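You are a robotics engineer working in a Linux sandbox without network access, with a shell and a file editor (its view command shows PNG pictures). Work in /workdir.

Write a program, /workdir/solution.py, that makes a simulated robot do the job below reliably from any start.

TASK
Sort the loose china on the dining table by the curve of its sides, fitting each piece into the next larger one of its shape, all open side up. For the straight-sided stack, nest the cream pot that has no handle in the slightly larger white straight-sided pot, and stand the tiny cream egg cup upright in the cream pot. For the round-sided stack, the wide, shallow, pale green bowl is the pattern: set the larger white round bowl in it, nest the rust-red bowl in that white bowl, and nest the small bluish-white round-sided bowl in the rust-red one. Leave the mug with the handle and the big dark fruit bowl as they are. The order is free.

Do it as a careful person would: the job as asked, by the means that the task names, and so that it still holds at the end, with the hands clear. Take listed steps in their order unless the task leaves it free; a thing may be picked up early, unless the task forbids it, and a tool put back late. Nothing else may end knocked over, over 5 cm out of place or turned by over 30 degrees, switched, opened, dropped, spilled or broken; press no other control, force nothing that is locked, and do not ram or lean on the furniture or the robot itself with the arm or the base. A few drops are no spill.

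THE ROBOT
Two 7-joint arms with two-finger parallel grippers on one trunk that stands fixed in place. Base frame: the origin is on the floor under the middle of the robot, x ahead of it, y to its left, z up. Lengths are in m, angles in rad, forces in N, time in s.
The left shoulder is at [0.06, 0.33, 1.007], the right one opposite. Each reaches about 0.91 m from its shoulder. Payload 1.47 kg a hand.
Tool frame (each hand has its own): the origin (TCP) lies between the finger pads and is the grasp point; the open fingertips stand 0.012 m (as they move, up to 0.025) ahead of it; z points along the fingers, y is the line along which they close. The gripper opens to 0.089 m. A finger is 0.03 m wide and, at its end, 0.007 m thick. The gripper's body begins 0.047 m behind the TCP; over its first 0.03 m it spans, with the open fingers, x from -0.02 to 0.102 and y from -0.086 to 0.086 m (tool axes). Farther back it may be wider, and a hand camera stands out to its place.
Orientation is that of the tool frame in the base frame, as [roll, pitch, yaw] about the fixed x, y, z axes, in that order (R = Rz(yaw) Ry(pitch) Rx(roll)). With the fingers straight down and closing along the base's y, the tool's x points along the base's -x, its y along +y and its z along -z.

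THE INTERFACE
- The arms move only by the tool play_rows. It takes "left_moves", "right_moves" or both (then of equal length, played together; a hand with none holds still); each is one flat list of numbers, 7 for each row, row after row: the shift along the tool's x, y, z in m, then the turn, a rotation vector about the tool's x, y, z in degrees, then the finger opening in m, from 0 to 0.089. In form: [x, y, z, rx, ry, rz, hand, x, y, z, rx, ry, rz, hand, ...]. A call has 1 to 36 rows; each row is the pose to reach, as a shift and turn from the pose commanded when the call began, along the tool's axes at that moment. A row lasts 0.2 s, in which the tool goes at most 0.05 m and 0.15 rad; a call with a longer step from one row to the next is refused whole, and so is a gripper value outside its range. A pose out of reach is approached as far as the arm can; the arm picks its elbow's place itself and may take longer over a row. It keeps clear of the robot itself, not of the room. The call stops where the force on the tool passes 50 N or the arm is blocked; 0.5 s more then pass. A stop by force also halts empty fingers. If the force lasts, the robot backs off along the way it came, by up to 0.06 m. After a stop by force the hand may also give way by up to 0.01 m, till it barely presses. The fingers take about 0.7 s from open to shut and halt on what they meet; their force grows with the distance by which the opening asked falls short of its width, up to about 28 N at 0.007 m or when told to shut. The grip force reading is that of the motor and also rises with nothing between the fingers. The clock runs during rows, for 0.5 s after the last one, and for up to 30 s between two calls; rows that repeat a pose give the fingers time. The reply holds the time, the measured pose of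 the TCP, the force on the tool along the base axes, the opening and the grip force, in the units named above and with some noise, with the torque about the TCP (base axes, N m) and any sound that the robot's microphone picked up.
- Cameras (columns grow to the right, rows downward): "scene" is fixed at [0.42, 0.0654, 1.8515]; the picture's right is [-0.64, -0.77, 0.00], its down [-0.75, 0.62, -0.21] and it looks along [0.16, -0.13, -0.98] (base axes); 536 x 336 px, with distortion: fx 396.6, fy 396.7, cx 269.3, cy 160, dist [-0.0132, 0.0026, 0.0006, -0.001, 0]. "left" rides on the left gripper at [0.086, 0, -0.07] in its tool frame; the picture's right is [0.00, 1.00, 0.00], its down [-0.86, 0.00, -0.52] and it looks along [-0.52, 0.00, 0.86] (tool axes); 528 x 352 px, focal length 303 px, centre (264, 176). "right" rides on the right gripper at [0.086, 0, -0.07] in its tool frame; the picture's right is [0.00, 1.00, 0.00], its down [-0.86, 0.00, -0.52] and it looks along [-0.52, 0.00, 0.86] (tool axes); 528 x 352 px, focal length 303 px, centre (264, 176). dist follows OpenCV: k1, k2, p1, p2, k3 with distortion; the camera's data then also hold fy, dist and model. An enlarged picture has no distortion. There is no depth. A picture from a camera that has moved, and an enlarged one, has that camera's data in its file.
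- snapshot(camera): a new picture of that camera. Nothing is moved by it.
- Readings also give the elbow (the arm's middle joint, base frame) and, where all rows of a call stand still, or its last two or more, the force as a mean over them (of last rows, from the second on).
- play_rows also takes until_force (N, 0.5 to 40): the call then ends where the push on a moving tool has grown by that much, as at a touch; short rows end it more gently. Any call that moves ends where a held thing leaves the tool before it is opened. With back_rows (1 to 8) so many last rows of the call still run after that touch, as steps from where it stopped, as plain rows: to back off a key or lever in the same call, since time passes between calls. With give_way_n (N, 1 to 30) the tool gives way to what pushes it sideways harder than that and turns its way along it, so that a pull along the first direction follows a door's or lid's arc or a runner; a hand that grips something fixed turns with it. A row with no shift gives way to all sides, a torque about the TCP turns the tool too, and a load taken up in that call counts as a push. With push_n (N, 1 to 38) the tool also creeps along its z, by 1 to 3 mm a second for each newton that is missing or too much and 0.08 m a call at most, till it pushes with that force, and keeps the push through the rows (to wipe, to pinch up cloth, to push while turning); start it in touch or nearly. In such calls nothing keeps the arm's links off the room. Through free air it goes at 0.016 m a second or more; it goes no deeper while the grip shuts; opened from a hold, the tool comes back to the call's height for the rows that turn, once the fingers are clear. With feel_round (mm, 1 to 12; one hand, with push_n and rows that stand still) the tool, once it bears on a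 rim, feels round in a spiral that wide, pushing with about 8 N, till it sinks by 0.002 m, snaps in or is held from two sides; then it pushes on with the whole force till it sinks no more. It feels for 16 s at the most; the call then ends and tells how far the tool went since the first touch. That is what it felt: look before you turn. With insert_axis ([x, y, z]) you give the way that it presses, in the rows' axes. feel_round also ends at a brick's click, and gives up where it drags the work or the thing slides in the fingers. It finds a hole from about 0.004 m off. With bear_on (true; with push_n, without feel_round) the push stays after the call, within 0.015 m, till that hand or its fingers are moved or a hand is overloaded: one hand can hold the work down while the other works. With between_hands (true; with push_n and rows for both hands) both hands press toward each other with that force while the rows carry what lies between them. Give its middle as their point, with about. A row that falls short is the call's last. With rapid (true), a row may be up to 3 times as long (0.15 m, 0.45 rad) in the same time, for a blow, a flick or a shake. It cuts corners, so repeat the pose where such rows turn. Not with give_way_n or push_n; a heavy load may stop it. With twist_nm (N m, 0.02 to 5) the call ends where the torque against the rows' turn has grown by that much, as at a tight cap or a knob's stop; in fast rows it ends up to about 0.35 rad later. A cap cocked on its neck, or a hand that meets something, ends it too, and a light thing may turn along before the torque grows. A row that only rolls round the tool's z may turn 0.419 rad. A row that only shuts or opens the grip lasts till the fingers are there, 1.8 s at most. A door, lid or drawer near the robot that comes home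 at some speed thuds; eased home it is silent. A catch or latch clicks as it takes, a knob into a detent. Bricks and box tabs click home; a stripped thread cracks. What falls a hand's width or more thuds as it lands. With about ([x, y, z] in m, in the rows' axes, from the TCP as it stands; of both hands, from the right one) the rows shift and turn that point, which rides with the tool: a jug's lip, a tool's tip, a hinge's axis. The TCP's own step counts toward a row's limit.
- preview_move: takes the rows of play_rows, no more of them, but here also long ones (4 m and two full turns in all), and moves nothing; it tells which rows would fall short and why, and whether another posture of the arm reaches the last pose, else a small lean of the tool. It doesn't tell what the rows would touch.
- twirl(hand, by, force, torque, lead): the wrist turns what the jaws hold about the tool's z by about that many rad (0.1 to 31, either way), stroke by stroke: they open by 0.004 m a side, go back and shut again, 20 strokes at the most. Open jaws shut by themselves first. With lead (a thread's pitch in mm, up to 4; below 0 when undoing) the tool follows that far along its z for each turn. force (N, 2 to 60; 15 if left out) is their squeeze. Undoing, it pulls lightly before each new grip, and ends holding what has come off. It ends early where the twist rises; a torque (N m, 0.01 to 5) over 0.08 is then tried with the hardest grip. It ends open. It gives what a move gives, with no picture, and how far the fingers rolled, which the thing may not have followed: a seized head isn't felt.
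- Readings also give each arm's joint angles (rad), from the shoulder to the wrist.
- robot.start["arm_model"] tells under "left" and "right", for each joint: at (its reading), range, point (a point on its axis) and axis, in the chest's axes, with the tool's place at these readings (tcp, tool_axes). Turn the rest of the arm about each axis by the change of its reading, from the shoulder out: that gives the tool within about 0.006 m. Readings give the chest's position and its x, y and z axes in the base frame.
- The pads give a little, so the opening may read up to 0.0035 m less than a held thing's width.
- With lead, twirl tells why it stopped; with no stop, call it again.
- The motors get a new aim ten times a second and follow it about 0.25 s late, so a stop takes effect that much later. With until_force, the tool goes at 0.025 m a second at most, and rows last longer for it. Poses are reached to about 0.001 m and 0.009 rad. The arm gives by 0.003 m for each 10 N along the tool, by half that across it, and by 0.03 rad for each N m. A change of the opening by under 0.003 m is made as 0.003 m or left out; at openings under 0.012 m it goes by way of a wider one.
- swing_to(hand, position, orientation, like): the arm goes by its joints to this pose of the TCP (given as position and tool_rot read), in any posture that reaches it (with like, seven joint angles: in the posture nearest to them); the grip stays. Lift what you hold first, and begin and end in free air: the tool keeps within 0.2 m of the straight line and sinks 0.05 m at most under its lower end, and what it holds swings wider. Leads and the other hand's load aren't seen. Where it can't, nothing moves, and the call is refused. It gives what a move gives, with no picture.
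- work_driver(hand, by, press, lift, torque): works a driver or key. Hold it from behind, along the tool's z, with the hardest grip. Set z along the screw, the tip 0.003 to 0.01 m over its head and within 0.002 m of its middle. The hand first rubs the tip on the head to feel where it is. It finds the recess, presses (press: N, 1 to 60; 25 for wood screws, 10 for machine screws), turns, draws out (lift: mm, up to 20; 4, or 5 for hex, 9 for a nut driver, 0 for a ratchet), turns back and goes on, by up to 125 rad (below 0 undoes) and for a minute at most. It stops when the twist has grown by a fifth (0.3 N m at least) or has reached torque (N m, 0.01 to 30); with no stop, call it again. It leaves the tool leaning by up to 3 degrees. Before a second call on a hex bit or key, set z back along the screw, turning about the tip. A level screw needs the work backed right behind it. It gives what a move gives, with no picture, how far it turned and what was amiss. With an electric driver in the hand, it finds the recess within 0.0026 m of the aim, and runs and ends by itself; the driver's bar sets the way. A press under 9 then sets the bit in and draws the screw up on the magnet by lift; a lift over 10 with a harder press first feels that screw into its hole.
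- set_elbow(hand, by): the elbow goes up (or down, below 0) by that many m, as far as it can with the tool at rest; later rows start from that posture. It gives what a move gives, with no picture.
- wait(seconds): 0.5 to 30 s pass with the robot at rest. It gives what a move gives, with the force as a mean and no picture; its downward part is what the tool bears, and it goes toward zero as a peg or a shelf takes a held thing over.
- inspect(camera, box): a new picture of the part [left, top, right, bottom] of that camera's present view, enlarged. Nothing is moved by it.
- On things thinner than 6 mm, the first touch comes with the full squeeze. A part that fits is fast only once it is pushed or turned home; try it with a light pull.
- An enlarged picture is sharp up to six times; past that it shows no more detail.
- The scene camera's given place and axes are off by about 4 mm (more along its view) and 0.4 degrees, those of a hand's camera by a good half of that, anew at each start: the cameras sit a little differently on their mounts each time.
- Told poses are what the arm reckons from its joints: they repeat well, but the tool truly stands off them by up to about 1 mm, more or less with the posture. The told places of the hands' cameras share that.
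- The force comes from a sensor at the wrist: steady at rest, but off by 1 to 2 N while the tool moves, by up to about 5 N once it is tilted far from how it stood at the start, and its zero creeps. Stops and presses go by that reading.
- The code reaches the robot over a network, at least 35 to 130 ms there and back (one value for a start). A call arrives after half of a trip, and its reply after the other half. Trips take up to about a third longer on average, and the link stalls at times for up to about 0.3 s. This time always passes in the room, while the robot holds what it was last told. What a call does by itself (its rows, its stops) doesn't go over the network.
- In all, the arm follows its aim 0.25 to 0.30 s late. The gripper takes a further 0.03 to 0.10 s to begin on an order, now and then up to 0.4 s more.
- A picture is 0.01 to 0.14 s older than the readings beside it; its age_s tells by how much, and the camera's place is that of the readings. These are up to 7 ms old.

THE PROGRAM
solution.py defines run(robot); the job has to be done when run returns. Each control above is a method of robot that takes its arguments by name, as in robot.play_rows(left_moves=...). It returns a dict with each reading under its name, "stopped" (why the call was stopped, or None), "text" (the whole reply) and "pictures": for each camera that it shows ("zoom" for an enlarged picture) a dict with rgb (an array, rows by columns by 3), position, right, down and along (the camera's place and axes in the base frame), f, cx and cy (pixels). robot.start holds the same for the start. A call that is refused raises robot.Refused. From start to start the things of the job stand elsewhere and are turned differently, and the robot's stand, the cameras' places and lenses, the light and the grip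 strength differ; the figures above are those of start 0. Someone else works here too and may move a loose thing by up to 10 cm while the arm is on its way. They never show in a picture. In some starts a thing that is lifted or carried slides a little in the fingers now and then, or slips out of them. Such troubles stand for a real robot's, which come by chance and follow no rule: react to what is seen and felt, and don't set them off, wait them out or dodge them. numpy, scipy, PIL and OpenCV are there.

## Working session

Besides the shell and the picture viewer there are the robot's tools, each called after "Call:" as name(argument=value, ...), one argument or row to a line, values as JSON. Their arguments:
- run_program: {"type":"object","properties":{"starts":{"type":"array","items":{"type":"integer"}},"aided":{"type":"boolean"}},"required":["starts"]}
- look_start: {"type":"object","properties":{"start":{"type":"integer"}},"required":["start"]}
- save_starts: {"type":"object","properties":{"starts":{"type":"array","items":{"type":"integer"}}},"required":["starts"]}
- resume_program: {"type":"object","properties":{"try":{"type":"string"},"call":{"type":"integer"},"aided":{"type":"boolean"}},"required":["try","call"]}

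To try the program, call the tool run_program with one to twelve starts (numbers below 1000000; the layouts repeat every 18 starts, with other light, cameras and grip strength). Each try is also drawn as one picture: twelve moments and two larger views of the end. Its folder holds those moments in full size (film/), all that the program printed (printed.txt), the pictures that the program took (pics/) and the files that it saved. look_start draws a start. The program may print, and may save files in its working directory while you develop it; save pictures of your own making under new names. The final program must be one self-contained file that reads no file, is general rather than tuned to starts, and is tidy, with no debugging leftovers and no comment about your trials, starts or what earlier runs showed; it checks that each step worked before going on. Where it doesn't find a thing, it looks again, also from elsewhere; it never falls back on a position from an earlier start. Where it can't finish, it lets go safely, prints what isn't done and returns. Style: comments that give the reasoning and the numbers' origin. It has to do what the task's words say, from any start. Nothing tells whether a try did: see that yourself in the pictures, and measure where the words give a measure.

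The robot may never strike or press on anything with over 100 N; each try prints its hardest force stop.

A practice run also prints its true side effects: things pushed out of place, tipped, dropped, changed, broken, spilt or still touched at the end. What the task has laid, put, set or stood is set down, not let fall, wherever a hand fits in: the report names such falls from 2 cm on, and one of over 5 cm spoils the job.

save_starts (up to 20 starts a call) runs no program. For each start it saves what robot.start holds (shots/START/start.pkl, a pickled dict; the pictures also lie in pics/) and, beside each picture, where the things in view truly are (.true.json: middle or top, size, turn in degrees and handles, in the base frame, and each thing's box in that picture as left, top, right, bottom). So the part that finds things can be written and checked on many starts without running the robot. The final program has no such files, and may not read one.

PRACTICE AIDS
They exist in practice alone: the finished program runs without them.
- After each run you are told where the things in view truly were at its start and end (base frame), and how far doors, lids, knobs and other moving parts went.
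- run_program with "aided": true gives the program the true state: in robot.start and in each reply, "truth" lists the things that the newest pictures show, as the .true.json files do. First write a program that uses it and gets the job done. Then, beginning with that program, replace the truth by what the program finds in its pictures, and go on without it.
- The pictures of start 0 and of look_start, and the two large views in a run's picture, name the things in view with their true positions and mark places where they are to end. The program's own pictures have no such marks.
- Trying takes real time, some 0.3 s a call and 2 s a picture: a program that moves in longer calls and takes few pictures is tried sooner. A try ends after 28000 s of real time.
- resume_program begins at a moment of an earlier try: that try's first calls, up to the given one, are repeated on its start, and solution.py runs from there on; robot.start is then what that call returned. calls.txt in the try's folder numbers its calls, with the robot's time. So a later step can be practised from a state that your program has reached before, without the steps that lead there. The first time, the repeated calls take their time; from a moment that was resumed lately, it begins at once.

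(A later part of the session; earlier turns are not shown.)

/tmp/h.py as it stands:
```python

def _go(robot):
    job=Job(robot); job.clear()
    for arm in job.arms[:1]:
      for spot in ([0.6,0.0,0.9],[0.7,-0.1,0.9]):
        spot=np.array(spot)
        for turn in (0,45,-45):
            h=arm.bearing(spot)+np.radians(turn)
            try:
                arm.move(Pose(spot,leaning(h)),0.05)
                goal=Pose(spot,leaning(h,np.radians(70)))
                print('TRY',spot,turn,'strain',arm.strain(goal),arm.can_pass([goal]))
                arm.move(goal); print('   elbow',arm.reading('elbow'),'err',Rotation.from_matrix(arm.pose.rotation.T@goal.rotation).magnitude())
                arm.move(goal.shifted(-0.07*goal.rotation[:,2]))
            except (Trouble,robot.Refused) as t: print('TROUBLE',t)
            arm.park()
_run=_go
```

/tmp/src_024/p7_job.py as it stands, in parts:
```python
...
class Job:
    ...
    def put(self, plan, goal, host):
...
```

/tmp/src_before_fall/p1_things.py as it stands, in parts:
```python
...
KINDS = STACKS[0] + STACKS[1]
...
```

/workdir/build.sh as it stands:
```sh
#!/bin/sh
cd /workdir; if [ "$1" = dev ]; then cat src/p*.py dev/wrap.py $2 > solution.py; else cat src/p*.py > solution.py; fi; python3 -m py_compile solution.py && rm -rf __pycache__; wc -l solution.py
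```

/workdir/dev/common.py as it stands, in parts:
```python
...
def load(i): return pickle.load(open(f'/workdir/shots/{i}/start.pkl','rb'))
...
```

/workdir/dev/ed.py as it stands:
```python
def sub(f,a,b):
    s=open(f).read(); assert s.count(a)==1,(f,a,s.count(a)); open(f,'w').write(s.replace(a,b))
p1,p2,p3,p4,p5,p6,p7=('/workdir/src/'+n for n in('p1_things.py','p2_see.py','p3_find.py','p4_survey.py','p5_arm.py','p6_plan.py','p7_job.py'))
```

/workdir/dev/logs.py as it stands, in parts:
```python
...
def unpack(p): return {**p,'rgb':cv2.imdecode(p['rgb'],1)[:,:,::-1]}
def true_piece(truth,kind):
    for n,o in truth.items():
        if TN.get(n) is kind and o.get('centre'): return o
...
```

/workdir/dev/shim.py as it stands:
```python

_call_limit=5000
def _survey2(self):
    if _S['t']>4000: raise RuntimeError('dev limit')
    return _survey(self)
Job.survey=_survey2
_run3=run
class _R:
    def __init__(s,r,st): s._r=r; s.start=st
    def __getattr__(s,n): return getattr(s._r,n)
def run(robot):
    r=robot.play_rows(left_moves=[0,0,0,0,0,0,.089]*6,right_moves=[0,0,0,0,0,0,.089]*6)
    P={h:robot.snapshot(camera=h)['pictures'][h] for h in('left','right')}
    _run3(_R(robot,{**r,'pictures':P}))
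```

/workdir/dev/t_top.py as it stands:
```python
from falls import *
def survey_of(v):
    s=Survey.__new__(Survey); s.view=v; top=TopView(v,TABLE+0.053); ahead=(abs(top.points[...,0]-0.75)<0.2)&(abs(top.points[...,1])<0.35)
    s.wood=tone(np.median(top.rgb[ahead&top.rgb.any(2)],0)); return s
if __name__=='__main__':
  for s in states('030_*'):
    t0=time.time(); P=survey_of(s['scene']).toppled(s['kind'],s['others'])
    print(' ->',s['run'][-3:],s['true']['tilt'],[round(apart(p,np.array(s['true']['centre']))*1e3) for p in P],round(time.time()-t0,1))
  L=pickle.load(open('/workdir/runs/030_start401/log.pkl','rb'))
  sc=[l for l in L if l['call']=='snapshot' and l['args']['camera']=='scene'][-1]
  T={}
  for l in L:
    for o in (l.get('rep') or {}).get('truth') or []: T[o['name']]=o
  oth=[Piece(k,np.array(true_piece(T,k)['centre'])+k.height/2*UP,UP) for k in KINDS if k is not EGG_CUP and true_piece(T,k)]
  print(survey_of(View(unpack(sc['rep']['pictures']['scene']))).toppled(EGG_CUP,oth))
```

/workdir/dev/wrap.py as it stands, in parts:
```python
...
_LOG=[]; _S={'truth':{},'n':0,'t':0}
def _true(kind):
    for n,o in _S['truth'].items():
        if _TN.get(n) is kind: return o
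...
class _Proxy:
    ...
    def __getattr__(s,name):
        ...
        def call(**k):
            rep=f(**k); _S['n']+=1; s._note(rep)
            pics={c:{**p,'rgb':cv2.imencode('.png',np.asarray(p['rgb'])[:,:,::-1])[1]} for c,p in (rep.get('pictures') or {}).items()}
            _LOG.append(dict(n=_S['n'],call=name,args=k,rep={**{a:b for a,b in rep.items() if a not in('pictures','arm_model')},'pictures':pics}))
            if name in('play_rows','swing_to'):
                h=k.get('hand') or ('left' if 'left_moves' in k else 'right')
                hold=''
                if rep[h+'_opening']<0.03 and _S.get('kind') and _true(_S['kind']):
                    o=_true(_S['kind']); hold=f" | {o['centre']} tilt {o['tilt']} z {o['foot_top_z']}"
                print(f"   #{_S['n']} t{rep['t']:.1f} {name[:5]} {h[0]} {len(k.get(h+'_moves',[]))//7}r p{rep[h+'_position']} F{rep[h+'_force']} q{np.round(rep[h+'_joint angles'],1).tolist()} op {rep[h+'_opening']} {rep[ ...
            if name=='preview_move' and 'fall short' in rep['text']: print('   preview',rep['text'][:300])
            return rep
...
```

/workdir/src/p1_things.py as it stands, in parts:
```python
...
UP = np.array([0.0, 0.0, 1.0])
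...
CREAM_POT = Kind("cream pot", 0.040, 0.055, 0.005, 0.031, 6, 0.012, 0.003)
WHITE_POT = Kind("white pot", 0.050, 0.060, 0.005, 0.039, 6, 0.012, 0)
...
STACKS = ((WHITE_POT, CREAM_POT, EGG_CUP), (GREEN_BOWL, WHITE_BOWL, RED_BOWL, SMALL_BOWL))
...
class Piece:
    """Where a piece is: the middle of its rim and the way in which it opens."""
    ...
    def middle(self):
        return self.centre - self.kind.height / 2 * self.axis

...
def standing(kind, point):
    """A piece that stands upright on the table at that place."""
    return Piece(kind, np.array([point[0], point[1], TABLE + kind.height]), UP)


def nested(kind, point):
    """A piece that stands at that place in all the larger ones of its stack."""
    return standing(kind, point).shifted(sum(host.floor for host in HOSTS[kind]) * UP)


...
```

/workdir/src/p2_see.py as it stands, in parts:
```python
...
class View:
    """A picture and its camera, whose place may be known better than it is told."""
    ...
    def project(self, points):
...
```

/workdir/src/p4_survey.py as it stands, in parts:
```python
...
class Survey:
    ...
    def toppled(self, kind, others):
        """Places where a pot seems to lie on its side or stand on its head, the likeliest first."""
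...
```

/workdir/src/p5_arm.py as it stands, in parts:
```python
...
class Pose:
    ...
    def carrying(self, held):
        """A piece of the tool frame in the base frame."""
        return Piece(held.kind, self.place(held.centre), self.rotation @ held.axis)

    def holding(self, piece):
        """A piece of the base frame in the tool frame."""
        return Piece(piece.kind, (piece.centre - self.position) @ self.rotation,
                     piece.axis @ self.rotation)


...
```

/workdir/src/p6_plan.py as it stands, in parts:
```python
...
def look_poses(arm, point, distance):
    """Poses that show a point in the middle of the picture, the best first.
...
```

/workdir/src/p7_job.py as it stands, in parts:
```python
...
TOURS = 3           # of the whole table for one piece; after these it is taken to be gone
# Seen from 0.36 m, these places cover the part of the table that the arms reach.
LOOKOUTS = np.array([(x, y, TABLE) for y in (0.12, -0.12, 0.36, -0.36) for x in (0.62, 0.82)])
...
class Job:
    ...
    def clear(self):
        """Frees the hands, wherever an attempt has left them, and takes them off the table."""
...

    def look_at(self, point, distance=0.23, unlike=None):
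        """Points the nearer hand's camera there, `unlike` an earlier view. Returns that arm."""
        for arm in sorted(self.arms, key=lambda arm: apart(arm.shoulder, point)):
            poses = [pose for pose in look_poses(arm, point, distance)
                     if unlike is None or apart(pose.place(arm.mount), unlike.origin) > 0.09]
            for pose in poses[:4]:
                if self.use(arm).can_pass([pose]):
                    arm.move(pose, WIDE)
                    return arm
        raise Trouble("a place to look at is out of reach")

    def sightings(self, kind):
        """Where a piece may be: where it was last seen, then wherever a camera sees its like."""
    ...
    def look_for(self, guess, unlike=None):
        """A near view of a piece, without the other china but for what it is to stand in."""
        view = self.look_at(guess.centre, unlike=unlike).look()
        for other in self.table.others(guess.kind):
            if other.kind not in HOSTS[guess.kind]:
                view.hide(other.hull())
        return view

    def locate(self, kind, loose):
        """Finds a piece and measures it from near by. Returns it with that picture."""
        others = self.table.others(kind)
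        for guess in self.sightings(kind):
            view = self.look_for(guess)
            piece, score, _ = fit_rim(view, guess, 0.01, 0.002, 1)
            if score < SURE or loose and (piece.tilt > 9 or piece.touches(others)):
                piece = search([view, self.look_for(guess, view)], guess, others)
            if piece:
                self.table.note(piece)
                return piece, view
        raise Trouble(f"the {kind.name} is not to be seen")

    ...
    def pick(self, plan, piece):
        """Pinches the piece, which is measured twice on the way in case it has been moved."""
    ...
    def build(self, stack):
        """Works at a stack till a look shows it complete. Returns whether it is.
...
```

```bash
cd /workdir; cat > dev/resume.py <<'E'

def _go(robot):
    job=Job(robot); job.clear(); robot.snapshot(camera='scene'); rng=np.random.default_rng(1)
    c=_true(CREAM_POT)
    if c['tilt']<5 and c['centre'][2]>0.79:
        job.placed[STACKS[0]]=2
        job.table.pieces[WHITE_POT]=standing(WHITE_POT,_true(WHITE_POT)['centre'])
    k=STACKS[0][job.placed[STACKS[0]]]
    job.table.pieces[k]=standing(k,np.array(_true(k)['centre'])+rng.normal(0,0.03,3)); job.table.front=0.54
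    print('RESULT',job.build(STACKS[0]))
_run=_go
E
cat >> dev/wrap.py <<'E'
_search_outline=search_outline
def search_outline(views,guess,others):
    t0=_tm.process_time(); r=_search_outline(views,guess,others); o=_true(guess.kind); p=r[0]; err=''
    if o and o.get('centre'): err=f"err {np.round((p.middle-o['centre'])*1e3,1)} true tilt {o['tilt']}"
    _LOG.append(dict(n=_S['n'],call='search',what='outline',kind=guess.kind.name,guess=(guess.centre,guess.axis),others=[(q.kind.name,q.centre,q.axis) for q in others],fit=(p.centre,p.axis),score=r[1],origins=[v.origin for v in views],truth=dict(_S['truth'])))
    print(f"     SEARCH outline #{_S['n']} {guess.kind.name} at {np.round(p.middle,3)} tilt {p.tilt:.1f} az {np.degrees(np.arctan2(p.axis[1],p.axis[0])):.0f} score {r[1]:.2f} {err}")
    return r
_turn_poses=turn_poses
def turn_poses(t,p,table):
    held=t.pick.holding(p); r=t.put.carrying(held); z=t.pick.rotation[:,2]; _S['kind']=p.kind; _S['wide']=True
    print(f"  TURN {t.arm.name} cost {t.cost:.1f} w {t.width:.3f} lengthways {abs(held.axis[1]):.2f} picklean {np.degrees(np.arccos(-z[2])):.0f} aside {held.middle[0]:.3f} put h {np.degrees(t.put.heading):.0f} lean {np.degrees(np.arccos(-t.put.rotation[2,2])):.0f} -> tilt {r.tilt:.0f} az {np.degrees(np.arctan2(r.axis[1],r.axis[0])):.0f} at {np.round(r.middle,3)}")
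    return _turn_poses(t,p,table)
_pushes=pushes
def pushes(arms,p,*a):
    _S['kind']=p.kind; return _pushes(arms,p,*a)
E
sed -i "s/if rep\[h+'_opening'\]<0.03 and _S.get('kind')/if (rep[h+'_opening']<0.03 or _S.get('wide')) and _S.get('kind')/" dev/wrap.py
cat dev/resume.py dev/shim.py > /tmp/h.py; ./build.sh dev /tmp/h.py
```

```text
1652 solution.py
```

Call:
resume_program(
  try="024_start308",
  call=83,
  aided=true,
)

```text
start 308: the program ran to its end; ended at 137 s after 6 calls; force stops 0; side effects: none; picture: runs/032_start308/film.png
truly, at the start (base frame, m): sugar pot middle [0.536, -0.037, 0.788], turned -85.0 degrees; sugar basin1 top [0.821, -0.138, 0.765], turned 3.0 degrees; egg cup middle [0.588, 0.055, 0.784], turned 166.0 degrees; counter sugar top [0.536, -0.037, 0.765], turned -85.0 degrees; cereal bowl middle [0.63, -0.23, 0.788], turned 90.0 degrees; pasta bowl4 top [0.81, 0.11, 0.767], turned 90.0 degrees; soup bowl middle [0.605, 0.188, 0.791], turned 100.0 degrees; cereal bowl4 top [0.63, -0.23, 0.767], turned 90.0 degrees; dessert dish middle [0.817, -0.265, 0.783], turned 2.0 degrees; soup bowl3 top [0.605, 0.188, 0.767], turned 100.0 degrees
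truly, at the end (base frame, m): sugar pot middle [0.822, -0.139, 0.793], turned -180.0 degrees; sugar basin1 top [0.819, -0.141, 0.765], turned 3.0 degrees; egg cup middle [0.733, 0.007, 0.782], turned -179.0 degrees; counter sugar top [0.822, -0.139, 0.77], turned -180.0 degrees; cereal bowl middle [0.63, -0.23, 0.788], turned 90.0 degrees; pasta bowl4 top [0.81, 0.11, 0.767], turned 90.0 degrees; soup bowl middle [0.605, 0.188, 0.791], turned 100.0 degrees; cereal bowl4 top [0.63, -0.23, 0.767], turned 90.0 degrees; dessert dish middle [0.817, -0.265, 0.783], turned 2.0 degrees; soup bowl3 top [0.605, 0.188, 0.767], turned 100.0 degrees; napkin middle [0.679, -0.448, 0.761], its own corners [[0.818, -0.585, 0.761], [0.808, -0.31, 0.762], [0.541, -0.311, 0.766], [0.541, -0.589, 0.761]], 99% lying open; napkin middle [0.697, 0.453, 0.761], its own corners [[0.867, 0.32, 0.762], [0.833, 0.6, 0.764], [0.547, 0.575, 0.761], [0.58, 0.296, 0.761]], 100% lying open
   #1 t135.9 swing l 0r p[0.38, 0.5798, 1.0296] F[0.3, 0.0, 0.1] q[-2.3, 0.9, 2.1, 2.1, -0.7, 1.6, 0.6] op 0.0888 0.0 
   #2 t136.7 swing r 0r p[0.3801, -0.5806, 1.0298] F[-0.2, -0.3, 0.0] q[-2.3, 0.9, 2.1, 2.1, -0.8, 1.6, 0.7] op 0.0888 0.0 
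Traceback (most recent call last):
  File "solution.py", line 1595, in run
    try: _run(_Proxy(robot))
         ~~~~^^^^^^^^^^^^^^^
  File "solution.py", line 1634, in _go
    job.table.pieces[WHITE_POT]=standing(WHITE_POT,_true(WHITE_POT)['centre'])
                                                   ~~~~~~~~~~~~~~~~^^^^^^^^^^
TypeError: 'NoneType' object is not subscriptable
robot t 136.7 calls 3 cpu 1 real 6
```

Call:
resume_program(
  try="024_start300",
  call=60,
  aided=true,
)

```text
start 300: the program ran to its end; ended at 84 s after 6 calls; force stops 0; side effects: none; picture: runs/033_start300/film.png
truly, at the start (base frame, m): sugar pot middle [0.611, -0.113, 0.788], turned 107.0 degrees; sugar basin1 top [0.794, -0.13, 0.765], turned -2.0 degrees; egg cup middle [0.706, -0.024, 0.784], turned 139.0 degrees; counter sugar top [0.611, -0.113, 0.765], turned 107.0 degrees; cereal bowl middle [0.68, -0.28, 0.788], turned 90.0 degrees; pasta bowl4 top [0.86, 0.06, 0.767], turned 90.0 degrees; soup bowl middle [0.617, 0.106, 0.791], turned -168.0 degrees; cereal bowl4 top [0.68, -0.28, 0.767], turned 90.0 degrees; dessert dish middle [0.886, -0.345, 0.783], turned -97.0 degrees; soup bowl3 top [0.617, 0.106, 0.767], turned -168.0 degrees
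truly, at the end (base frame, m): sugar pot middle [0.791, -0.129, 0.793], turned 141.0 degrees; egg cup middle [0.788, -0.13, 0.8], turned 104.0 degrees; cereal bowl middle [0.68, -0.28, 0.788], turned 90.0 degrees; pasta bowl4 top [0.86, 0.06, 0.767], turned 90.0 degrees; soup bowl middle [0.617, 0.106, 0.791], turned -168.0 degrees; cereal bowl4 top [0.68, -0.28, 0.767], turned 90.0 degrees; dessert dish middle [0.886, -0.345, 0.783], turned -97.0 degrees; soup bowl3 top [0.617, 0.106, 0.767], turned -168.0 degrees; napkin middle [0.729, -0.498, 0.761], its own corners [[0.868, -0.635, 0.761], [0.858, -0.36, 0.762], [0.591, -0.361, 0.766], [0.591, -0.639, 0.761]], 99% lying open
   #1 t82.9 swing l 0r p[0.3798, 0.58, 1.0298] F[0.2, -0.1, -0.3] q[-2.3, 0.9, 2.1, 2.1, -0.7, 1.6, 0.6] op 0.0888 0.1 
   #2 t83.7 swing r 0r p[0.3793, -0.58, 1.0297] F[0.1, 0.2, -0.1] q[-2.3, 0.9, 2.1, 2.1, -0.7, 1.6, 0.6] op 0.0888 0.1 
Traceback (most recent call last):
  File "solution.py", line 1595, in run
    try: _run(_Proxy(robot))
         ~~~~^^^^^^^^^^^^^^^
  File "solution.py", line 1634, in _go
    job.table.pieces[WHITE_POT]=standing(WHITE_POT,_true(WHITE_POT)['centre'])
                                                   ~~~~~~~~~~~~~~~~^^^^^^^^^^
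TypeError: 'NoneType' object is not subscriptable
robot t 83.7 calls 3 cpu 1 real 4
```

```bash
cd /workdir; sed -i "s/standing(WHITE_POT,_true(WHITE_POT)\['centre'\])/standing(WHITE_POT,c['centre'])/" dev/resume.py; cat dev/resume.py dev/shim.py > /tmp/h.py; ./build.sh dev /tmp/h.py; cat > dev/last.sh <<'E'
#!/bin/sh
# compact view of the newest N runs
for r in $(ls -d /workdir/runs/* | tail -${1:-1}); do echo "== $r"; grep -v '^$' $r/printed.txt | grep -v -e SURVEYfit -e ' swing ' | sed 's/ q\[[^]]*\]//' | cut -c1-${2:-190}; done
E
chmod +x dev/last.sh
```

```text
1652 solution.py
```

Call:
resume_program(
  try="024_start308",
  call=83,
  aided=true,
)

```text
start 308: the program ran to its end; ended at 259 s after 76 calls; force stops 0; side effects: none; picture: runs/034_start308/film.png
truly, at the start (base frame, m): sugar pot middle [0.536, -0.037, 0.788], turned -85.0 degrees; sugar basin1 top [0.821, -0.138, 0.765], turned 3.0 degrees; egg cup middle [0.588, 0.055, 0.784], turned 166.0 degrees; counter sugar top [0.536, -0.037, 0.765], turned -85.0 degrees; cereal bowl middle [0.63, -0.23, 0.788], turned 90.0 degrees; pasta bowl4 top [0.81, 0.11, 0.767], turned 90.0 degrees; soup bowl middle [0.605, 0.188, 0.791], turned 100.0 degrees; cereal bowl4 top [0.63, -0.23, 0.767], turned 90.0 degrees; dessert dish middle [0.817, -0.265, 0.783], turned 2.0 degrees; soup bowl3 top [0.605, 0.188, 0.767], turned 100.0 degrees
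truly, at the end (base frame, m): sugar pot middle [0.819, -0.143, 0.793], turned -178.0 degrees; sugar basin1 top [0.819, -0.141, 0.765], turned 3.0 degrees; egg cup middle [0.82, -0.139, 0.794], turned 132.0 degrees; counter sugar top [0.819, -0.143, 0.77], turned -178.0 degrees; cereal bowl middle [0.63, -0.23, 0.788], turned 90.0 degrees; pasta bowl4 top [0.81, 0.11, 0.767], turned 90.0 degrees; soup bowl middle [0.605, 0.188, 0.791], turned 100.0 degrees; cereal bowl4 top [0.63, -0.23, 0.767], turned 90.0 degrees; dessert dish middle [0.817, -0.265, 0.783], turned 2.0 degrees; soup bowl3 top [0.605, 0.188, 0.767], turned 100.0 degrees; sugar basin middle [0.819, -0.141, 0.79], turned 3.0 degrees; pepper mill middle [1.01, -0.25, 0.85], turned 90.0 degrees; salt shaker middle [0.95, -0.33, 0.804], turned 90.0 degrees; pasta bowl middle [0.81, 0.11, 0.783], turned 90.0 degrees; napkin middle [0.679, -0.448, 0.761], its own corners [[0.818, -0.585, 0.761], [0.808, -0.31, 0.762], [0.541, -0.311, 0.766], [0.541, -0.589, 0.761]], 99% lying open; orange middle [1.059, -0.014, 0.8]
truly, parts that move: right dining table drawer slides from 0 (shut) to 605 (open) mm: 0 at the start, 0 to 0 on the way, 0 at the end
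 0.4 -0.6] true tilt 0
     SURVEYfit #70 small bluish-white bowl at [ 0.818 -0.266  0.807] moved [ 0.7 -0.4  0.6] tilt 0.4 score 0.66 seen 1.00 err [ 0.6 -1.2  0.6] true tilt 0
   #72 t258.6 play_ r 17r p[0.7586, -0.1622, 0.9395] F[-0.9, 0.2, -0.1] q[-0.5, 0.9, 1.1, 1.5, -1.1, 0.8, 1.4] op 0.0888 0.0 | [0.82, -0.139, 0.794] tilt 0 z [0.77, 0.818] 
     fit #73 egg cup at [ 0.821 -0.14   0.82 ] moved [-0.3 -0.1  1.3] tilt 0.6 score 0.81 seen 1.00 err [ 0.9 -0.9  2.2] true tilt 0
     fit #73 cream pot at [ 0.82  -0.143  0.821] moved [-0.3 -2.8  0.9] tilt 0.2 score 0.78 seen 1.00 err [1.4 0.2 0.4] true tilt 0
     fit #73 white pot at [ 0.821 -0.141  0.821] moved [0.2 1.7 0.5] tilt 0.2 score 0.71 seen 1.00 err [ 1.6 -0.1  0.5] true tilt 0
RESULT True
robot t 258.6 calls 73 cpu 30 real 325
```

Call:
resume_program(
  try="024_start300",
  call=60,
  aided=true,
)

```text
start 300: the program ran to its end; ended at 324 s after 185 calls; force stops 0; side effects: none; picture: runs/035_start300/film.png
truly, at the start (base frame, m): sugar pot middle [0.611, -0.113, 0.788], turned 107.0 degrees; sugar basin1 top [0.794, -0.13, 0.765], turned -2.0 degrees; egg cup middle [0.706, -0.024, 0.784], turned 139.0 degrees; counter sugar top [0.611, -0.113, 0.765], turned 107.0 degrees; cereal bowl middle [0.68, -0.28, 0.788], turned 90.0 degrees; pasta bowl4 top [0.86, 0.06, 0.767], turned 90.0 degrees; soup bowl middle [0.617, 0.106, 0.791], turned -168.0 degrees; cereal bowl4 top [0.68, -0.28, 0.767], turned 90.0 degrees; dessert dish middle [0.886, -0.345, 0.783], turned -97.0 degrees; soup bowl3 top [0.617, 0.106, 0.767], turned -168.0 degrees
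truly, at the end (base frame, m): sugar pot middle [0.789, -0.13, 0.793], turned 142.0 degrees; egg cup middle [0.79, -0.14, 0.794], turned 96.0 degrees; counter sugar top [0.789, -0.13, 0.77], turned 142.0 degrees; cereal bowl middle [0.68, -0.28, 0.788], turned 90.0 degrees; pasta bowl4 top [0.86, 0.06, 0.767], turned 90.0 degrees; soup bowl middle [0.617, 0.106, 0.791], turned -168.0 degrees; cereal bowl4 top [0.68, -0.28, 0.767], turned 90.0 degrees; dessert dish middle [0.886, -0.345, 0.783], turned -97.0 degrees; soup bowl3 top [0.617, 0.106, 0.767], turned -168.0 degrees; sugar basin middle [0.788, -0.126, 0.79], turned -3.0 degrees; pasta bowl middle [0.86, 0.06, 0.783], turned 90.0 degrees; pepper mill middle [1.06, -0.3, 0.85], turned 90.0 degrees; salt shaker middle [1.0, -0.38, 0.804], turned 90.0 degrees; orange middle [1.109, -0.064, 0.8]; fruit bowl middle [1.1, -0.05, 0.791], turned 90.0 degrees; napkin middle [0.729, -0.498, 0.761], its own corners [[0.868, -0.635, 0.761], [0.858, -0.36, 0.762], [0.591, -0.361, 0.766], [0.591, -0.639, 0.761]], 99% lying open
3  3.6 -0.1] true tilt 0
   #177 t318.5 play_ r 17r p[0.7557, -0.155, 0.944] F[-0.1, 0.1, 0.2] q[-0.3, 0.9, 0.9, 1.1, -0.7, 1.1, 1.9] op 0.0884 0.0 
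     fit #178 egg cup at [ 0.791 -0.136  0.81 ] moved [1.7 3.3 0.4] tilt 0.6 score 0.73 seen 1.00 err [ 1.   3.4 -8.4] true tilt 0
   preview right hand would fall short: row 2, 3, 4 (row 2: the arm is stretched; short by 0.002 m and 0.367 rad; another posture of the arm reaches the last pose)
   #181 t324.4 play_ r 20r p[0.7584, -0.1443, 0.9462] F[0.1, -0.2, 0.7] q[-0.3, 1.0, 1.1, 1.1, -0.9, 1.2, -0.4] op 0.0888 0.3 
     SEARCH #182 egg cup at [ 0.79 -0.14  0.82] moved [ 0.2 -0.1 10.4] tilt 2.5 score 0.78 err [ 0.5 -0.   1.6] true tilt 0 cpu 5
Setback: a place to look at is out of reach.
RESULT False
robot t 324.4 calls 182 cpu 87 real 525
```

```bash
/workdir/dev/last.sh 2
```

```text
== /workdir/runs/034_start308
   #11 t144.1 play_ l 18r p[0.7158, 0.0558, 0.9423] F[0.3, -0.1, 0.1] op 0.0888 0.0 
     fit #12 egg cup at [0.734 0.053 0.807] moved [-9.5 21.2 -1. ] tilt 0.7 score 0.41 seen 0.27 err [ 0.8 46.1  1. ] true tilt 87
   preview left hand would fall short: row 2, 3, 5 (row 2: the arm is stretched; short by 0.001 m and 0.122 rad; another posture of the arm reaches the last pose)
   #15 t149.2 play_ l 20r p[0.7118, 0.0396, 0.945] F[0.1, -0.9, -0.3] op 0.0888 0.1 
     SEARCH #16 egg cup at [0.734 0.014 0.804] moved [ -9.  -17.4  -4.4] tilt 40.3 score 0.35 err [-7.9 -5.2  3.3] true tilt 87 cpu 5
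     SEARCH outline #16 egg cup at [0.735 0.008 0.782] tilt 86.0 az 85 score 0.46 err [ 1.6  0.8 -0.4] true tilt 87
   #19 t168.8 play_ r 17r p[0.7584, -0.1669, 0.9465] F[-0.8, -0.4, -0.1] op 0.0888 0.0 
     fit #20 cream pot at [ 0.822 -0.14   0.822] moved [1.2 8.1 2.2] tilt 0.7 score 0.78 seen 1.00 err [ 0.4 -0.6  1.8] true tilt 0
     fit #20 white pot at [ 0.82  -0.141  0.82 ] moved [-1.8 -1.5 -0.1] tilt 0.0 score 0.73 seen 1.00 err [ 1.2 -0.2 -0.1] true tilt 0
  TURN left cost 7.8 w 0.048 lengthways 0.00 picklean 24 aside 0.010 put h -0 lean 55 -> tilt 23 az 0 at [ 0.62  -0.     0.789]
The left arm turns the toppled egg cup.
   #23 t177.6 play_ l 20r p[0.6952, 0.0146, 0.875] F[-0.1, 0.0, -0.1] op 0.0621 0.0 | [0.733, 0.007, 0.782] tilt 87 z [0.758, 0.806] 
   #24 t182.6 play_ l 22r p[0.7279, 0.0008, 0.7956] F[0.1, -0.2, 0.2] op 0.0621 0.1 | [0.733, 0.007, 0.782] tilt 87 z [0.758, 0.806] 
   #25 t184.2 play_ l 1r p[0.7278, 0.0007, 0.7959] F[0.0, -0.4, 0.4] op 0.0441 27.7 | [0.735, 0.006, 0.782] tilt 87 z [0.758, 0.806] 
   #26 t185.6 play_ l 4r p[0.7185, -0.0114, 0.8102] F[0.1, -0.2, -0.7] op 0.0441 28.1 | [0.725, -0.006, 0.796] tilt 87 z [0.772, 0.82] 
   #27 t191.1 play_ l 24r p[0.6487, -0.005, 0.8309] F[0.3, 0.2, -0.8] op 0.0441 27.2 | [0.656, -0.003, 0.816] tilt 82 z [0.785, 0.847] 
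   #28 t194.5 play_ l 13r p[0.6096, -0.0001, 0.8303] F[0.4, -0.4, -0.8] op 0.0441 27.6 | [0.618, 0.0, 0.815] tilt 78 z [0.781, 0.85] 
   #29 t196.9 play_ l 8r p[0.6027, 0.0007, 0.8161] F[0.2, -0.4, -0.6] op 0.0441 28.0 | [0.62, 0.001, 0.814] tilt 23 z [0.781, 0.848] 
   #30 t199.3 play_ l 9r p[0.6029, -0.0006, 0.7913] F[0.4, -0.4, 0.2] op 0.0441 27.7 | [0.62, 0.0, 0.79] tilt 23 z [0.756, 0.823] stopped in row 9 (left hand): the force on the too
   #31 t200.3 play_ l 1r p[0.6029, -0.0005, 0.7913] F[0.4, -0.2, -0.1] op 0.0621 0.1 | [0.607, -0.001, 0.784] tilt 0 z [0.76, 0.808] 
   #32 t202.1 play_ l 6r p[0.5536, 0.0004, 0.8255] F[0.2, -0.5, -0.1] op 0.0621 0.0 | [0.607, -0.001, 0.784] tilt 0 z [0.76, 0.808] 
   #33 t204.4 play_ l 8r p[0.5321, 0.014, 0.9104] F[-0.5, -0.1, -0.1] op 0.0621 0.0 | [0.607, -0.001, 0.784] tilt 0 z [0.76, 0.808] 
   #43 t214.6 play_ r 19r p[0.6127, 0.0031, 0.9482] F[-0.5, -0.3, -0.2] op 0.0888 0.0 | [0.607, -0.001, 0.784] tilt 0 z [0.76, 0.808] 
     fit #44 egg cup at [ 0.608 -0.001  0.809] moved [1.2 0.2 0.2] tilt 0.5 score 0.67 seen 1.00 err [1.2 0.2 1. ] true tilt 0
   #46 t217.8 play_ r 11r p[0.7607, -0.1604, 0.9454] F[-1.0, -0.3, 0.0] op 0.0888 0.0 | [0.607, -0.001, 0.784] tilt 0 z [0.76, 0.808] 
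     fit #47 cream pot at [ 0.822 -0.14   0.822] moved [-1.1 -0.6  2.1] tilt 0.8 score 0.78 seen 1.00 err [ 0.5 -0.9  1.8] true tilt 0
     fit #47 white pot at [ 0.821 -0.141  0.821] moved [-1.5 -1.1  0.5] tilt 0.2 score 0.72 seen 1.00 err [ 1.7 -0.2  0.5] true tilt 0
The right arm sets the egg cup in the cream pot.
  PLAN right side -1 slant 25 pick -39 put -16 cost 3.6
   #49 t228.8 play_ r 7r p[0.5861, -0.0175, 0.9025] F[-0.6, -0.6, 0.1] op 0.0237 0.1 | [0.607, -0.001, 0.784] tilt 0 z [0.76, 0.808] 
     fit #50 egg cup at [ 0.608 -0.003  0.809] moved [-0.4 -1.8  0.4] tilt 0.2 score 0.70 seen 0.78 err [ 0.8 -1.8  1.4] true tilt 0
   #51 t230.1 play_ r 2r p[0.5863, -0.0122, 0.8525] F[-0.6, -0.2, 0.5] op 0.0237 0.0 | [0.607, -0.001, 0.784] tilt 0 z [0.76, 0.808] 
     fit #52 egg cup at [ 0.608 -0.002  0.811] moved [-0.2  1.   1.7] tilt 0.2 score 0.63 seen 0.78 err [ 0.6 -0.8  3.1] true tilt 0
   #53 t231.2 play_ r 1r p[0.5864, -0.0126, 0.8463] F[-0.7, -0.1, 0.3] op 0.0237 0.0 | [0.607, -0.001, 0.784] tilt 0 z [0.76, 0.808] 
   #54 t233.2 play_ r 7r p[0.5886, -0.0113, 0.8201] F[-0.7, -0.2, 0.6] op 0.0237 0.2 | [0.607, -0.001, 0.784] tilt 0 z [0.76, 0.808] 
   #55 t234.3 play_ r 1r p[0.5883, -0.0113, 0.8202] F[-1.1, -0.3, 0.6] op 0.012 27.9 | [0.606, 0.0, 0.785] tilt 2 z [0.76, 0.81] 
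   #56 t235.3 play_ r 2r p[0.5878, -0.0109, 0.8383] F[-0.9, -0.3, -0.8] op 0.012 27.9 | [0.605, 0.0, 0.803] tilt 2 z [0.778, 0.828] 
     fit #57 egg cup at [ 0.604 -0.001  0.829] moved [-2.6  0.6 -0.5] tilt 2.4 score 0.64 seen 0.64 err [ 0.2 -1.4  1.8] true tilt 2
   #58 t239.3 play_ r 15r p[0.8108, -0.1553, 0.9027] F[-1.1, 0.3, -0.4] op 0.0108 28.2 | [0.823, -0.138, 0.867] tilt 3 z [0.841, 0.892] 
     fit #59 egg cup at [ 0.822 -0.139  0.892] moved [ 0.4  0.1 -1. ] tilt 2.8 score 0.61 seen 0.63 err [-0.1 -0.4  1. ] true tilt 3
     fit #59 cream pot at [ 0.822 -0.14   0.82 ] moved [-0.1  0.4  0.3] tilt 0.0 score 0.78 seen 0.50 err [ 0.  -0.8 -0.2] true tilt 0
   #60 t240.5 play_ r 1r p[0.8134, -0.1542, 0.9035] F[-0.7, -0.2, -0.8] op 0.0108 28.4 | [0.824, -0.138, 0.866] tilt 1 z [0.842, 0.891] 
   #61 t245.1 play_ r 20r p[0.8117, -0.1522, 0.8316] F[-0.4, -0.3, 0.7] op 0.0108 27.9 | [0.823, -0.136, 0.794] tilt 1 z [0.77, 0.819] stopped in row 20 (right hand): the force on the t
   #62 t246.2 play_ r 1r p[0.8127, -0.1525, 0.8312] F[-0.7, -0.2, 0.4] op 0.0201 0.0 | [0.82, -0.139, 0.794] tilt 0 z [0.77, 0.818] 
   #63 t248.4 play_ r 8r p[0.8167, -0.1561, 0.9161] F[-0.9, -0.1, 0.0] op 0.0201 0.1 | [0.82, -0.139, 0.794] tilt 0 z [0.77, 0.818] 
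   #72 t258.6 play_ r 17r p[0.7586, -0.1622, 0.9395] F[-0.9, 0.2, -0.1] op 0.0888 0.0 | [0.82, -0.139, 0.794] tilt 0 z [0.77, 0.818] 
     fit #73 egg cup at [ 0.821 -0.14   0.82 ] moved [-0.3 -0.1  1.3] tilt 0.6 score 0.81 seen 1.00 err [ 0.9 -0.9  2.2] true tilt 0
     fit #73 cream pot at [ 0.82  -0.143  0.821] moved [-0.3 -2.8  0.9] tilt 0.2 score 0.78 seen 1.00 err [1.4 0.2 0.4] true tilt 0
     fit #73 white pot at [ 0.821 -0.141  0.821] moved [0.2 1.7 0.5] tilt 0.2 score 0.71 seen 1.00 err [ 1.6 -0.1  0.5] true tilt 0
RESULT True
robot t 258.6 calls 73 cpu 30 real 325
== /workdir/runs/035_start300
   #12 t91.5 play_ r 21r p[0.7556, -0.1346, 0.9447] F[0.3, 0.0, 0.2] op 0.0884 0.2 
     fit #13 egg cup at [ 0.792 -0.143  0.809] moved [  0.5 -11.6   0.4] tilt 0.4 score 0.72 seen 1.00 err [ 1.9 -3.1 -8.7] true tilt 0
   preview right hand would fall short: row 2, 3, 4 (row 2: the arm is stretched; short by 0.003 m and 0.436 rad; another posture of the arm reaches the last pose)
   #16 t97.0 play_ r 21r p[0.7304, -0.1537, 0.9339] F[0.2, -0.3, 1.3] op 0.0888 0.0 
     SEARCH #17 egg cup at [ 0.789 -0.14   0.82 ] moved [-2.  -8.5 10.7] tilt 3.1 score 0.78 err [0.6 0.2 1.6] true tilt 0 cpu 5
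Setback: a place to look at is out of reach.
   #27 t112.6 play_ r 21r p[0.7519, -0.1421, 0.9456] F[0.2, -0.3, 0.2] op 0.0888 0.1 
     fit #28 egg cup at [ 0.792 -0.143  0.81 ] moved [ 2.5 -2.8  0.6] tilt 0.3 score 0.71 seen 1.00 err [ 1.9 -2.6 -8.4] true tilt 0
   preview right hand would fall short: row 2, 3, 4, 5 (row 2: the arm is stretched; short by 0.003 m and 0.332 rad; another posture of the arm reaches the last pose)
   #31 t118.3 play_ r 20r p[0.7599, -0.1519, 0.945] F[0.2, -0.4, 0.3] op 0.0888 0.1 
     SEARCH #32 egg cup at [ 0.789 -0.14   0.82 ] moved [-0.  -0.  10.7] tilt 2.8 score 0.77 err [0.3 0.8 1.9] true tilt 0 cpu 5
Setback: a place to look at is out of reach.
   #42 t133.6 play_ r 21r p[0.7525, -0.1411, 0.9443] F[0.1, -0.3, 0.4] op 0.0888 0.1 
     fit #43 egg cup at [ 0.792 -0.142  0.81 ] moved [ 2.7 -2.2  0.4] tilt 0.4 score 0.70 seen 1.00 err [ 1.9 -2.1 -8.5] true tilt 0
   preview right hand would fall short: row 2, 3, 4, 5 (row 2: the arm is stretched; short by 0.002 m and 0.332 rad; another posture of the arm reaches the last pose)
   #46 t138.6 play_ r 20r p[0.7603, -0.1532, 0.946] F[0.1, -0.2, 0.4] op 0.0888 0.0 
     SEARCH #47 egg cup at [ 0.789 -0.14   0.819] moved [-0.   0.2 10.2] tilt 2.3 score 0.77 err [0.2 0.6 1.3] true tilt 0 cpu 5
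Setback: a place to look at is out of reach.
   #57 t153.8 play_ r 21r p[0.7515, -0.1416, 0.9446] F[0.7, -0.8, 0.2] op 0.0888 0.0 
     fit #58 egg cup at [ 0.792 -0.143  0.809] moved [ 2.8 -3.3 -0. ] tilt 0.6 score 0.71 seen 1.00 err [ 2.2 -3.2 -9. ] true tilt 0
   preview right hand would fall short: row 2, 3, 4 (row 2: the arm is stretched; short by 0.002 m and 0.244 rad; another posture of the arm reaches the last pose)
   #61 t158.9 play_ r 20r p[0.7597, -0.152, 0.9445] F[0.3, 0.0, 0.5] op 0.0888 0.1 
     SEARCH #62 egg cup at [ 0.789 -0.14   0.82 ] moved [ 0.2 -0.4 10.5] tilt 1.3 score 0.77 err [-0.   0.1  1.5] true tilt 0 cpu 5
Setback: a place to look at is out of reach.
   #72 t174.7 play_ r 21r p[0.7534, -0.1438, 0.9443] F[0.1, -0.1, 0.3] op 0.0888 0.1 
     fit #73 egg cup at [ 0.792 -0.142  0.809] moved [ 2.5 -2.4  0.2] tilt 0.4 score 0.69 seen 1.00 err [ 2.  -2.5 -8.6] true tilt 0
   preview right hand would fall short: row 2, 3, 4 (row 2: the arm is stretched; short by 0.002 m and 0.367 rad; another posture of the arm reaches the last pose)
   #76 t180.5 play_ r 20r p[0.7599, -0.1511, 0.9447] F[0.0, -0.3, 0.4] op 0.0888 0.1 
     SEARCH #77 egg cup at [ 0.789 -0.14   0.82 ] moved [-0.2  0.1 10.7] tilt 2.3 score 0.77 err [0.2 0.5 1.9] true tilt 0 cpu 5
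Setback: a place to look at is out of reach.
   #87 t194.8 play_ r 17r p[0.7585, -0.159, 0.9422] F[0.0, -0.4, 0.6] op 0.0888 0.0 
     fit #88 egg cup at [ 0.791 -0.136  0.809] moved [1.3 3.6 0.4] tilt 0.6 score 0.73 seen 1.00 err [ 0.7  3.5 -8.5] true tilt 0
   preview right hand would fall short: row 2, 3, 4, 5 (row 2: the arm is stretched; short by 0.003 m and 0.314 rad; another posture of the arm reaches the last pose)
   #91 t200.0 play_ r 20r p[0.7581, -0.1417, 0.9469] F[-0.1, 0.0, 0.7] op 0.0888 0.0 
     SEARCH #92 egg cup at [ 0.789 -0.14   0.819] moved [ 0.1  0.1 10.3] tilt 2.3 score 0.77 err [0.4 0.2 1.4] true tilt 0 cpu 5
Setback: a place to look at is out of reach.
   #102 t216.2 play_ r 21r p[0.7531, -0.1422, 0.9454] F[0.1, -0.1, 0.4] op 0.0888 0.0 
     fit #103 egg cup at [ 0.792 -0.142  0.81 ] moved [ 2.3 -2.3  0.4] tilt 0.4 score 0.69 seen 1.00 err [ 1.7 -2.2 -8.4] true tilt 0
   preview right hand would fall short: row 2, 3, 4, 5 (row 2: the arm is stretched; short by 0.003 m and 0.332 rad; another posture of the arm reaches the last pose)
   #106 t221.9 play_ r 20r p[0.7604, -0.1527, 0.9445] F[0.1, -0.2, 0.6] op 0.0888 0.1 
     SEARCH #107 egg cup at [ 0.789 -0.14   0.819] moved [-0.2  0.2 10.3] tilt 2.3 score 0.77 err [0.2 0.9 1.5] true tilt 0 cpu 5
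Setback: a place to look at is out of reach.
   #117 t237.2 play_ r 21r p[0.7519, -0.14, 0.9449] F[0.4, -0.4, 0.8] op 0.0888 0.0 
     fit #118 egg cup at [ 0.793 -0.142  0.81 ] moved [ 3.5 -2.7  0.5] tilt 0.2 score 0.71 seen 1.00 err [ 2.7 -2.4 -8.3] true tilt 0
   preview right hand would fall short: row 2, 3, 4, 5 (row 2: the arm is stretched; short by 0.002 m and 0.332 rad; another posture of the arm reaches the last pose)
   #121 t242.2 play_ r 20r p[0.7597, -0.1527, 0.9464] F[0.0, -0.3, 0.7] op 0.0888 0.1 
     SEARCH #122 egg cup at [ 0.789 -0.14   0.82 ] moved [ 0.1 -0.2 10.9] tilt 2.3 score 0.77 err [0.3 0.4 2.1] true tilt 0 cpu 5
Setback: a place to look at is out of reach.
   #132 t257.7 play_ r 17r p[0.7569, -0.157, 0.9448] F[-0.1, -0.2, 0.5] op 0.0888 0.1 
     fit #133 egg cup at [ 0.791 -0.136  0.81 ] moved [1.7 3.4 0.9] tilt 0.9 score 0.73 seen 1.00 err [ 1.3  3.3 -8. ] true tilt 0
   preview right hand would fall short: row 2, 3, 4 (row 2: the arm is stretched; short by 0.002 m and 0.332 rad; another posture of the arm reaches the last pose)
   #136 t262.7 play_ r 20r p[0.7585, -0.1431, 0.9463] F[-0.2, -0.4, 0.6] op 0.0888 0.1 
     SEARCH #137 egg cup at [ 0.79 -0.14  0.82] moved [ 0.2  0.2 11.1] tilt 2.0 score 0.78 err [0.3 0.2 2.2] true tilt 0 cpu 5
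Setback: a place to look at is out of reach.
   #147 t277.2 play_ r 17r p[0.7569, -0.1561, 0.9425] F[0.5, 0.3, 0.6] op 0.0888 0.0 
     fit #148 egg cup at [ 0.791 -0.136  0.81 ] moved [1.1 3.6 0.8] tilt 0.6 score 0.73 seen 1.00 err [ 0.6  3.8 -8. ] true tilt 0
   preview right hand would fall short: row 2, 3, 4, 5 (row 2: the arm is stretched; short by 0.003 m and 0.332 rad; another posture of the arm reaches the last pose)
   #151 t282.2 play_ r 20r p[0.7575, -0.1433, 0.9462] F[-0.2, -0.2, 0.5] op 0.0888 0.1 
     SEARCH #152 egg cup at [ 0.789 -0.14   0.82 ] moved [-0.2 -0.1 11.3] tilt 0.4 score 0.78 err [-0.5  0.4  2.5] true tilt 0 cpu 5
Setback: a place to look at is out of reach.
   #162 t298.3 play_ r 21r p[0.7525, -0.1419, 0.9436] F[-0.1, -0.3, 0.4] op 0.0888 0.1 
     fit #163 egg cup at [ 0.792 -0.143  0.809] moved [ 2.4 -3.3 -0.1] tilt 0.3 score 0.70 seen 1.00 err [ 1.7 -3.1 -8.9] true tilt 0
   preview right hand would fall short: row 2, 3, 4, 5 (row 2: the arm is stretched; short by 0.003 m and 0.332 rad; another posture of the arm reaches the last pose)
   #166 t304.0 play_ r 20r p[0.7602, -0.151, 0.9459] F[-0.1, -0.2, 0.6] op 0.0888 0.1 
     SEARCH #167 egg cup at [ 0.789 -0.14   0.82 ] moved [-0.1  0.1 10.5] tilt 1.4 score 0.77 err [-0.1  0.3  1.7] true tilt 0 cpu 5
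Setback: a place to look at is out of reach.
   #177 t318.5 play_ r 17r p[0.7557, -0.155, 0.944] F[-0.1, 0.1, 0.2] op 0.0884 0.0 
     fit #178 egg cup at [ 0.791 -0.136  0.81 ] moved [1.7 3.3 0.4] tilt 0.6 score 0.73 seen 1.00 err [ 1.   3.4 -8.4] true tilt 0
   preview right hand would fall short: row 2, 3, 4 (row 2: the arm is stretched; short by 0.002 m and 0.367 rad; another posture of the arm reaches the last pose)
   #181 t324.4 play_ r 20r p[0.7584, -0.1443, 0.9462] F[0.1, -0.2, 0.7] op 0.0888 0.3 
     SEARCH #182 egg cup at [ 0.79 -0.14  0.82] moved [ 0.2 -0.1 10.4] tilt 2.5 score 0.78 err [ 0.5 -0.   1.6] true tilt 0 cpu 5
Setback: a place to look at is out of reach.
RESULT False
robot t 324.4 calls 182 cpu 87 real 525
```

```bash
cd /workdir; grep SURVEY runs/035_start300/printed.txt | head -12 | cut -c1-170; cd dev; cat > /tmp/t.py <<'E'
import sys; sys.path.insert(0,'/workdir/dev')
from falls import *
from t_top import survey_of
L=pickle.load(open('/workdir/runs/035_start300/log.pkl','rb'))
sc=[l for l in L if l['call']=='snapshot' and l['args']['camera']=='scene'][2]
T={}
for l in L:
    for o in (l.get('rep') or {}).get('truth') or []: T[o['name']]=o
oth=[Piece(k,np.array(true_piece(T,k)['centre'])+k.height/2*UP,UP) for k in KINDS if k is not CREAM_POT and true_piece(T,k)]
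v=View(unpack(sc['rep']['pictures']['scene']))
P=survey_of(v).toppled(CREAM_POT,oth); print(P)
im=np.uint8(v.rgb[:,:,::-1]).copy(); im=cv2.resize(im,None,fx=2,fy=2)
for p in P: cv2.circle(im,tuple(np.int32(2*v.project(p))),30,(0,0,255),1)
cv2.imwrite('sheet.png',im)
E
python3 /tmp/t.py
```

```text
     SURVEYfit #5 cream pot at [ 0.79  -0.119  0.819] moved [ 0.8  3.9 -0.7] tilt 0.3 score 0.80 seen 1.00 err [ 1.3 10.7 -1.2] true tilt 0
     SURVEYfit #6 cream pot at [ 0.926 -0.557  0.82 ] moved [2.3 0.9 0.4] tilt 1.1 score 0.65 seen 1.00 err [ 137.1 -427.4   -0.1] true tilt 0
     SURVEYfit #6 egg cup at [ 0.791 -0.131  0.809] moved [-1.4 -0.1  0.9] tilt 0.7 score 0.78 seen 1.00 err [ 1.4  8.4 -9.1] true tilt 0
     SURVEYfit #7 pale green bowl at [0.862 0.072 0.807] moved [ 1.1 -0.7  0.2] tilt 0.9 score 0.63 seen 0.83 
     SURVEYfit #8 white bowl at [ 0.681 -0.268  0.816] moved [-1.7 -1.6  0.4] tilt 0.7 score 0.73 seen 1.00 err [ 1.2 12.3  0.4] true tilt 0
     SURVEYfit #9 rust-red bowl at [0.618 0.118 0.821] moved [-0.6  0.2 -0.4] tilt 0.4 score 0.70 seen 1.00 err [ 1.1 11.7 -0.9] true tilt 0
     SURVEYfit #10 small bluish-white bowl at [ 0.887 -0.333  0.806] moved [ 0.5 -2.5 -0.1] tilt 0.6 score 0.69 seen 1.00 err [ 0.8 12.  -0. ] true tilt 0
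     SURVEYfit #20 cream pot at [ 0.924 -0.565  0.821] moved [0.1 0.1 0.8] tilt 1.1 score 0.65 seen 1.00 err [ 134.8 -435.7    0.3] true tilt 0
     SURVEYfit #21 egg cup at [ 0.789 -0.14   0.809] moved [-0.9 -1.   1.1] tilt 0.6 score 0.78 seen 1.00 err [-0.6  0.  -8.9] true tilt 0
     SURVEYfit #22 pale green bowl at [0.86  0.063 0.807] moved [1.6 0.8 0.3] tilt 0.8 score 0.63 seen 0.83 err [0.1 2.8 0.8] true tilt 0
     SURVEYfit #23 white bowl at [ 0.679 -0.277  0.816] moved [-1.2 -0.2 -0.1] tilt 0.6 score 0.73 seen 1.00 err [-0.9  3.7 -0.1] true tilt 0
     SURVEYfit #24 rust-red bowl at [0.616 0.109 0.822] moved [-0.  -0.9  0.8] tilt 0.7 score 0.70 seen 1.00 err [-0.7  2.9  0.3] true tilt 0
[]
```

View /workdir/dev/sheet.png

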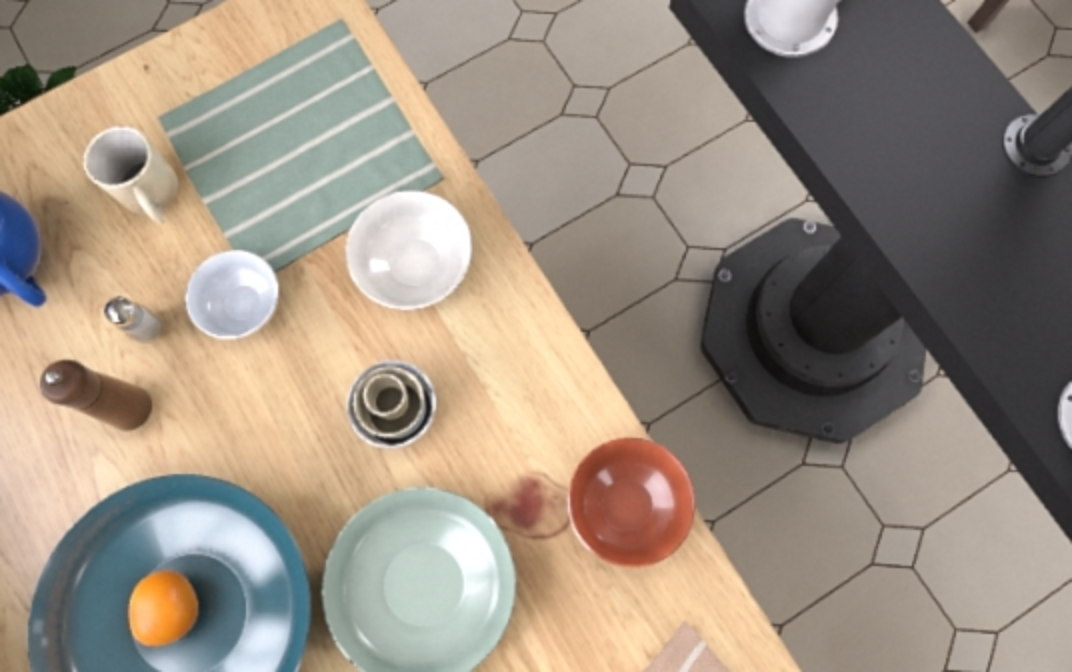

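```bash
cd /workdir; python3 - <<'E'
exec(open('/workdir/dev/ed.py').read())
sub(p7,'''        for guess in self.sightings(kind):
            view = self.look_for(guess)
''','''        for guess in self.sightings(kind):
            if not any(look_poses(arm, guess.centre, NEAR) for arm in self.arms):
                continue
            view = self.look_for(guess)
''')
sub(p7,"def look_at(self, point, distance=0.23, unlike=None):","def look_at(self, point, distance=NEAR, unlike=None):")
sub(p7,"# Seen from 0.36 m,","NEAR = 0.23         # from this far the largest rim fits in a picture with the fingers well clear\n# Seen from 0.36 m,")
sub('/workdir/dev/resume.py',"        job.table.pieces[WHITE_POT]=standing(WHITE_POT,c['centre'])\n","        job.table.pieces[WHITE_POT]=standing(WHITE_POT,c['centre']); job.table.pieces[CREAM_POT]=nested(CREAM_POT,c['centre'])\n")
E
cat dev/resume.py dev/shim.py > /tmp/h.py; ./build.sh dev /tmp/h.py
cat > dev/last.sh <<'E'
#!/bin/sh
# compact view of the newest N runs; second argument: full
for r in $(ls -d /workdir/runs/* | tail -${1:-1}); do echo "== $r"
if [ -n "$2" ]; then grep -v '^$' $r/printed.txt | grep -v -e SURVEYfit -e ' swing ' -e preview | sed 's/ q\[[^]]*\]//' | cut -c1-170
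else grep -v '^$' $r/printed.txt | grep -E 'SEARCH|TURN|DROP|^[A-Za-z]|SOUND|File' | sed 's/ q\[[^]]*\]//' | cut -c1-170; fi; done
E
```

```text
1655 solution.py
```

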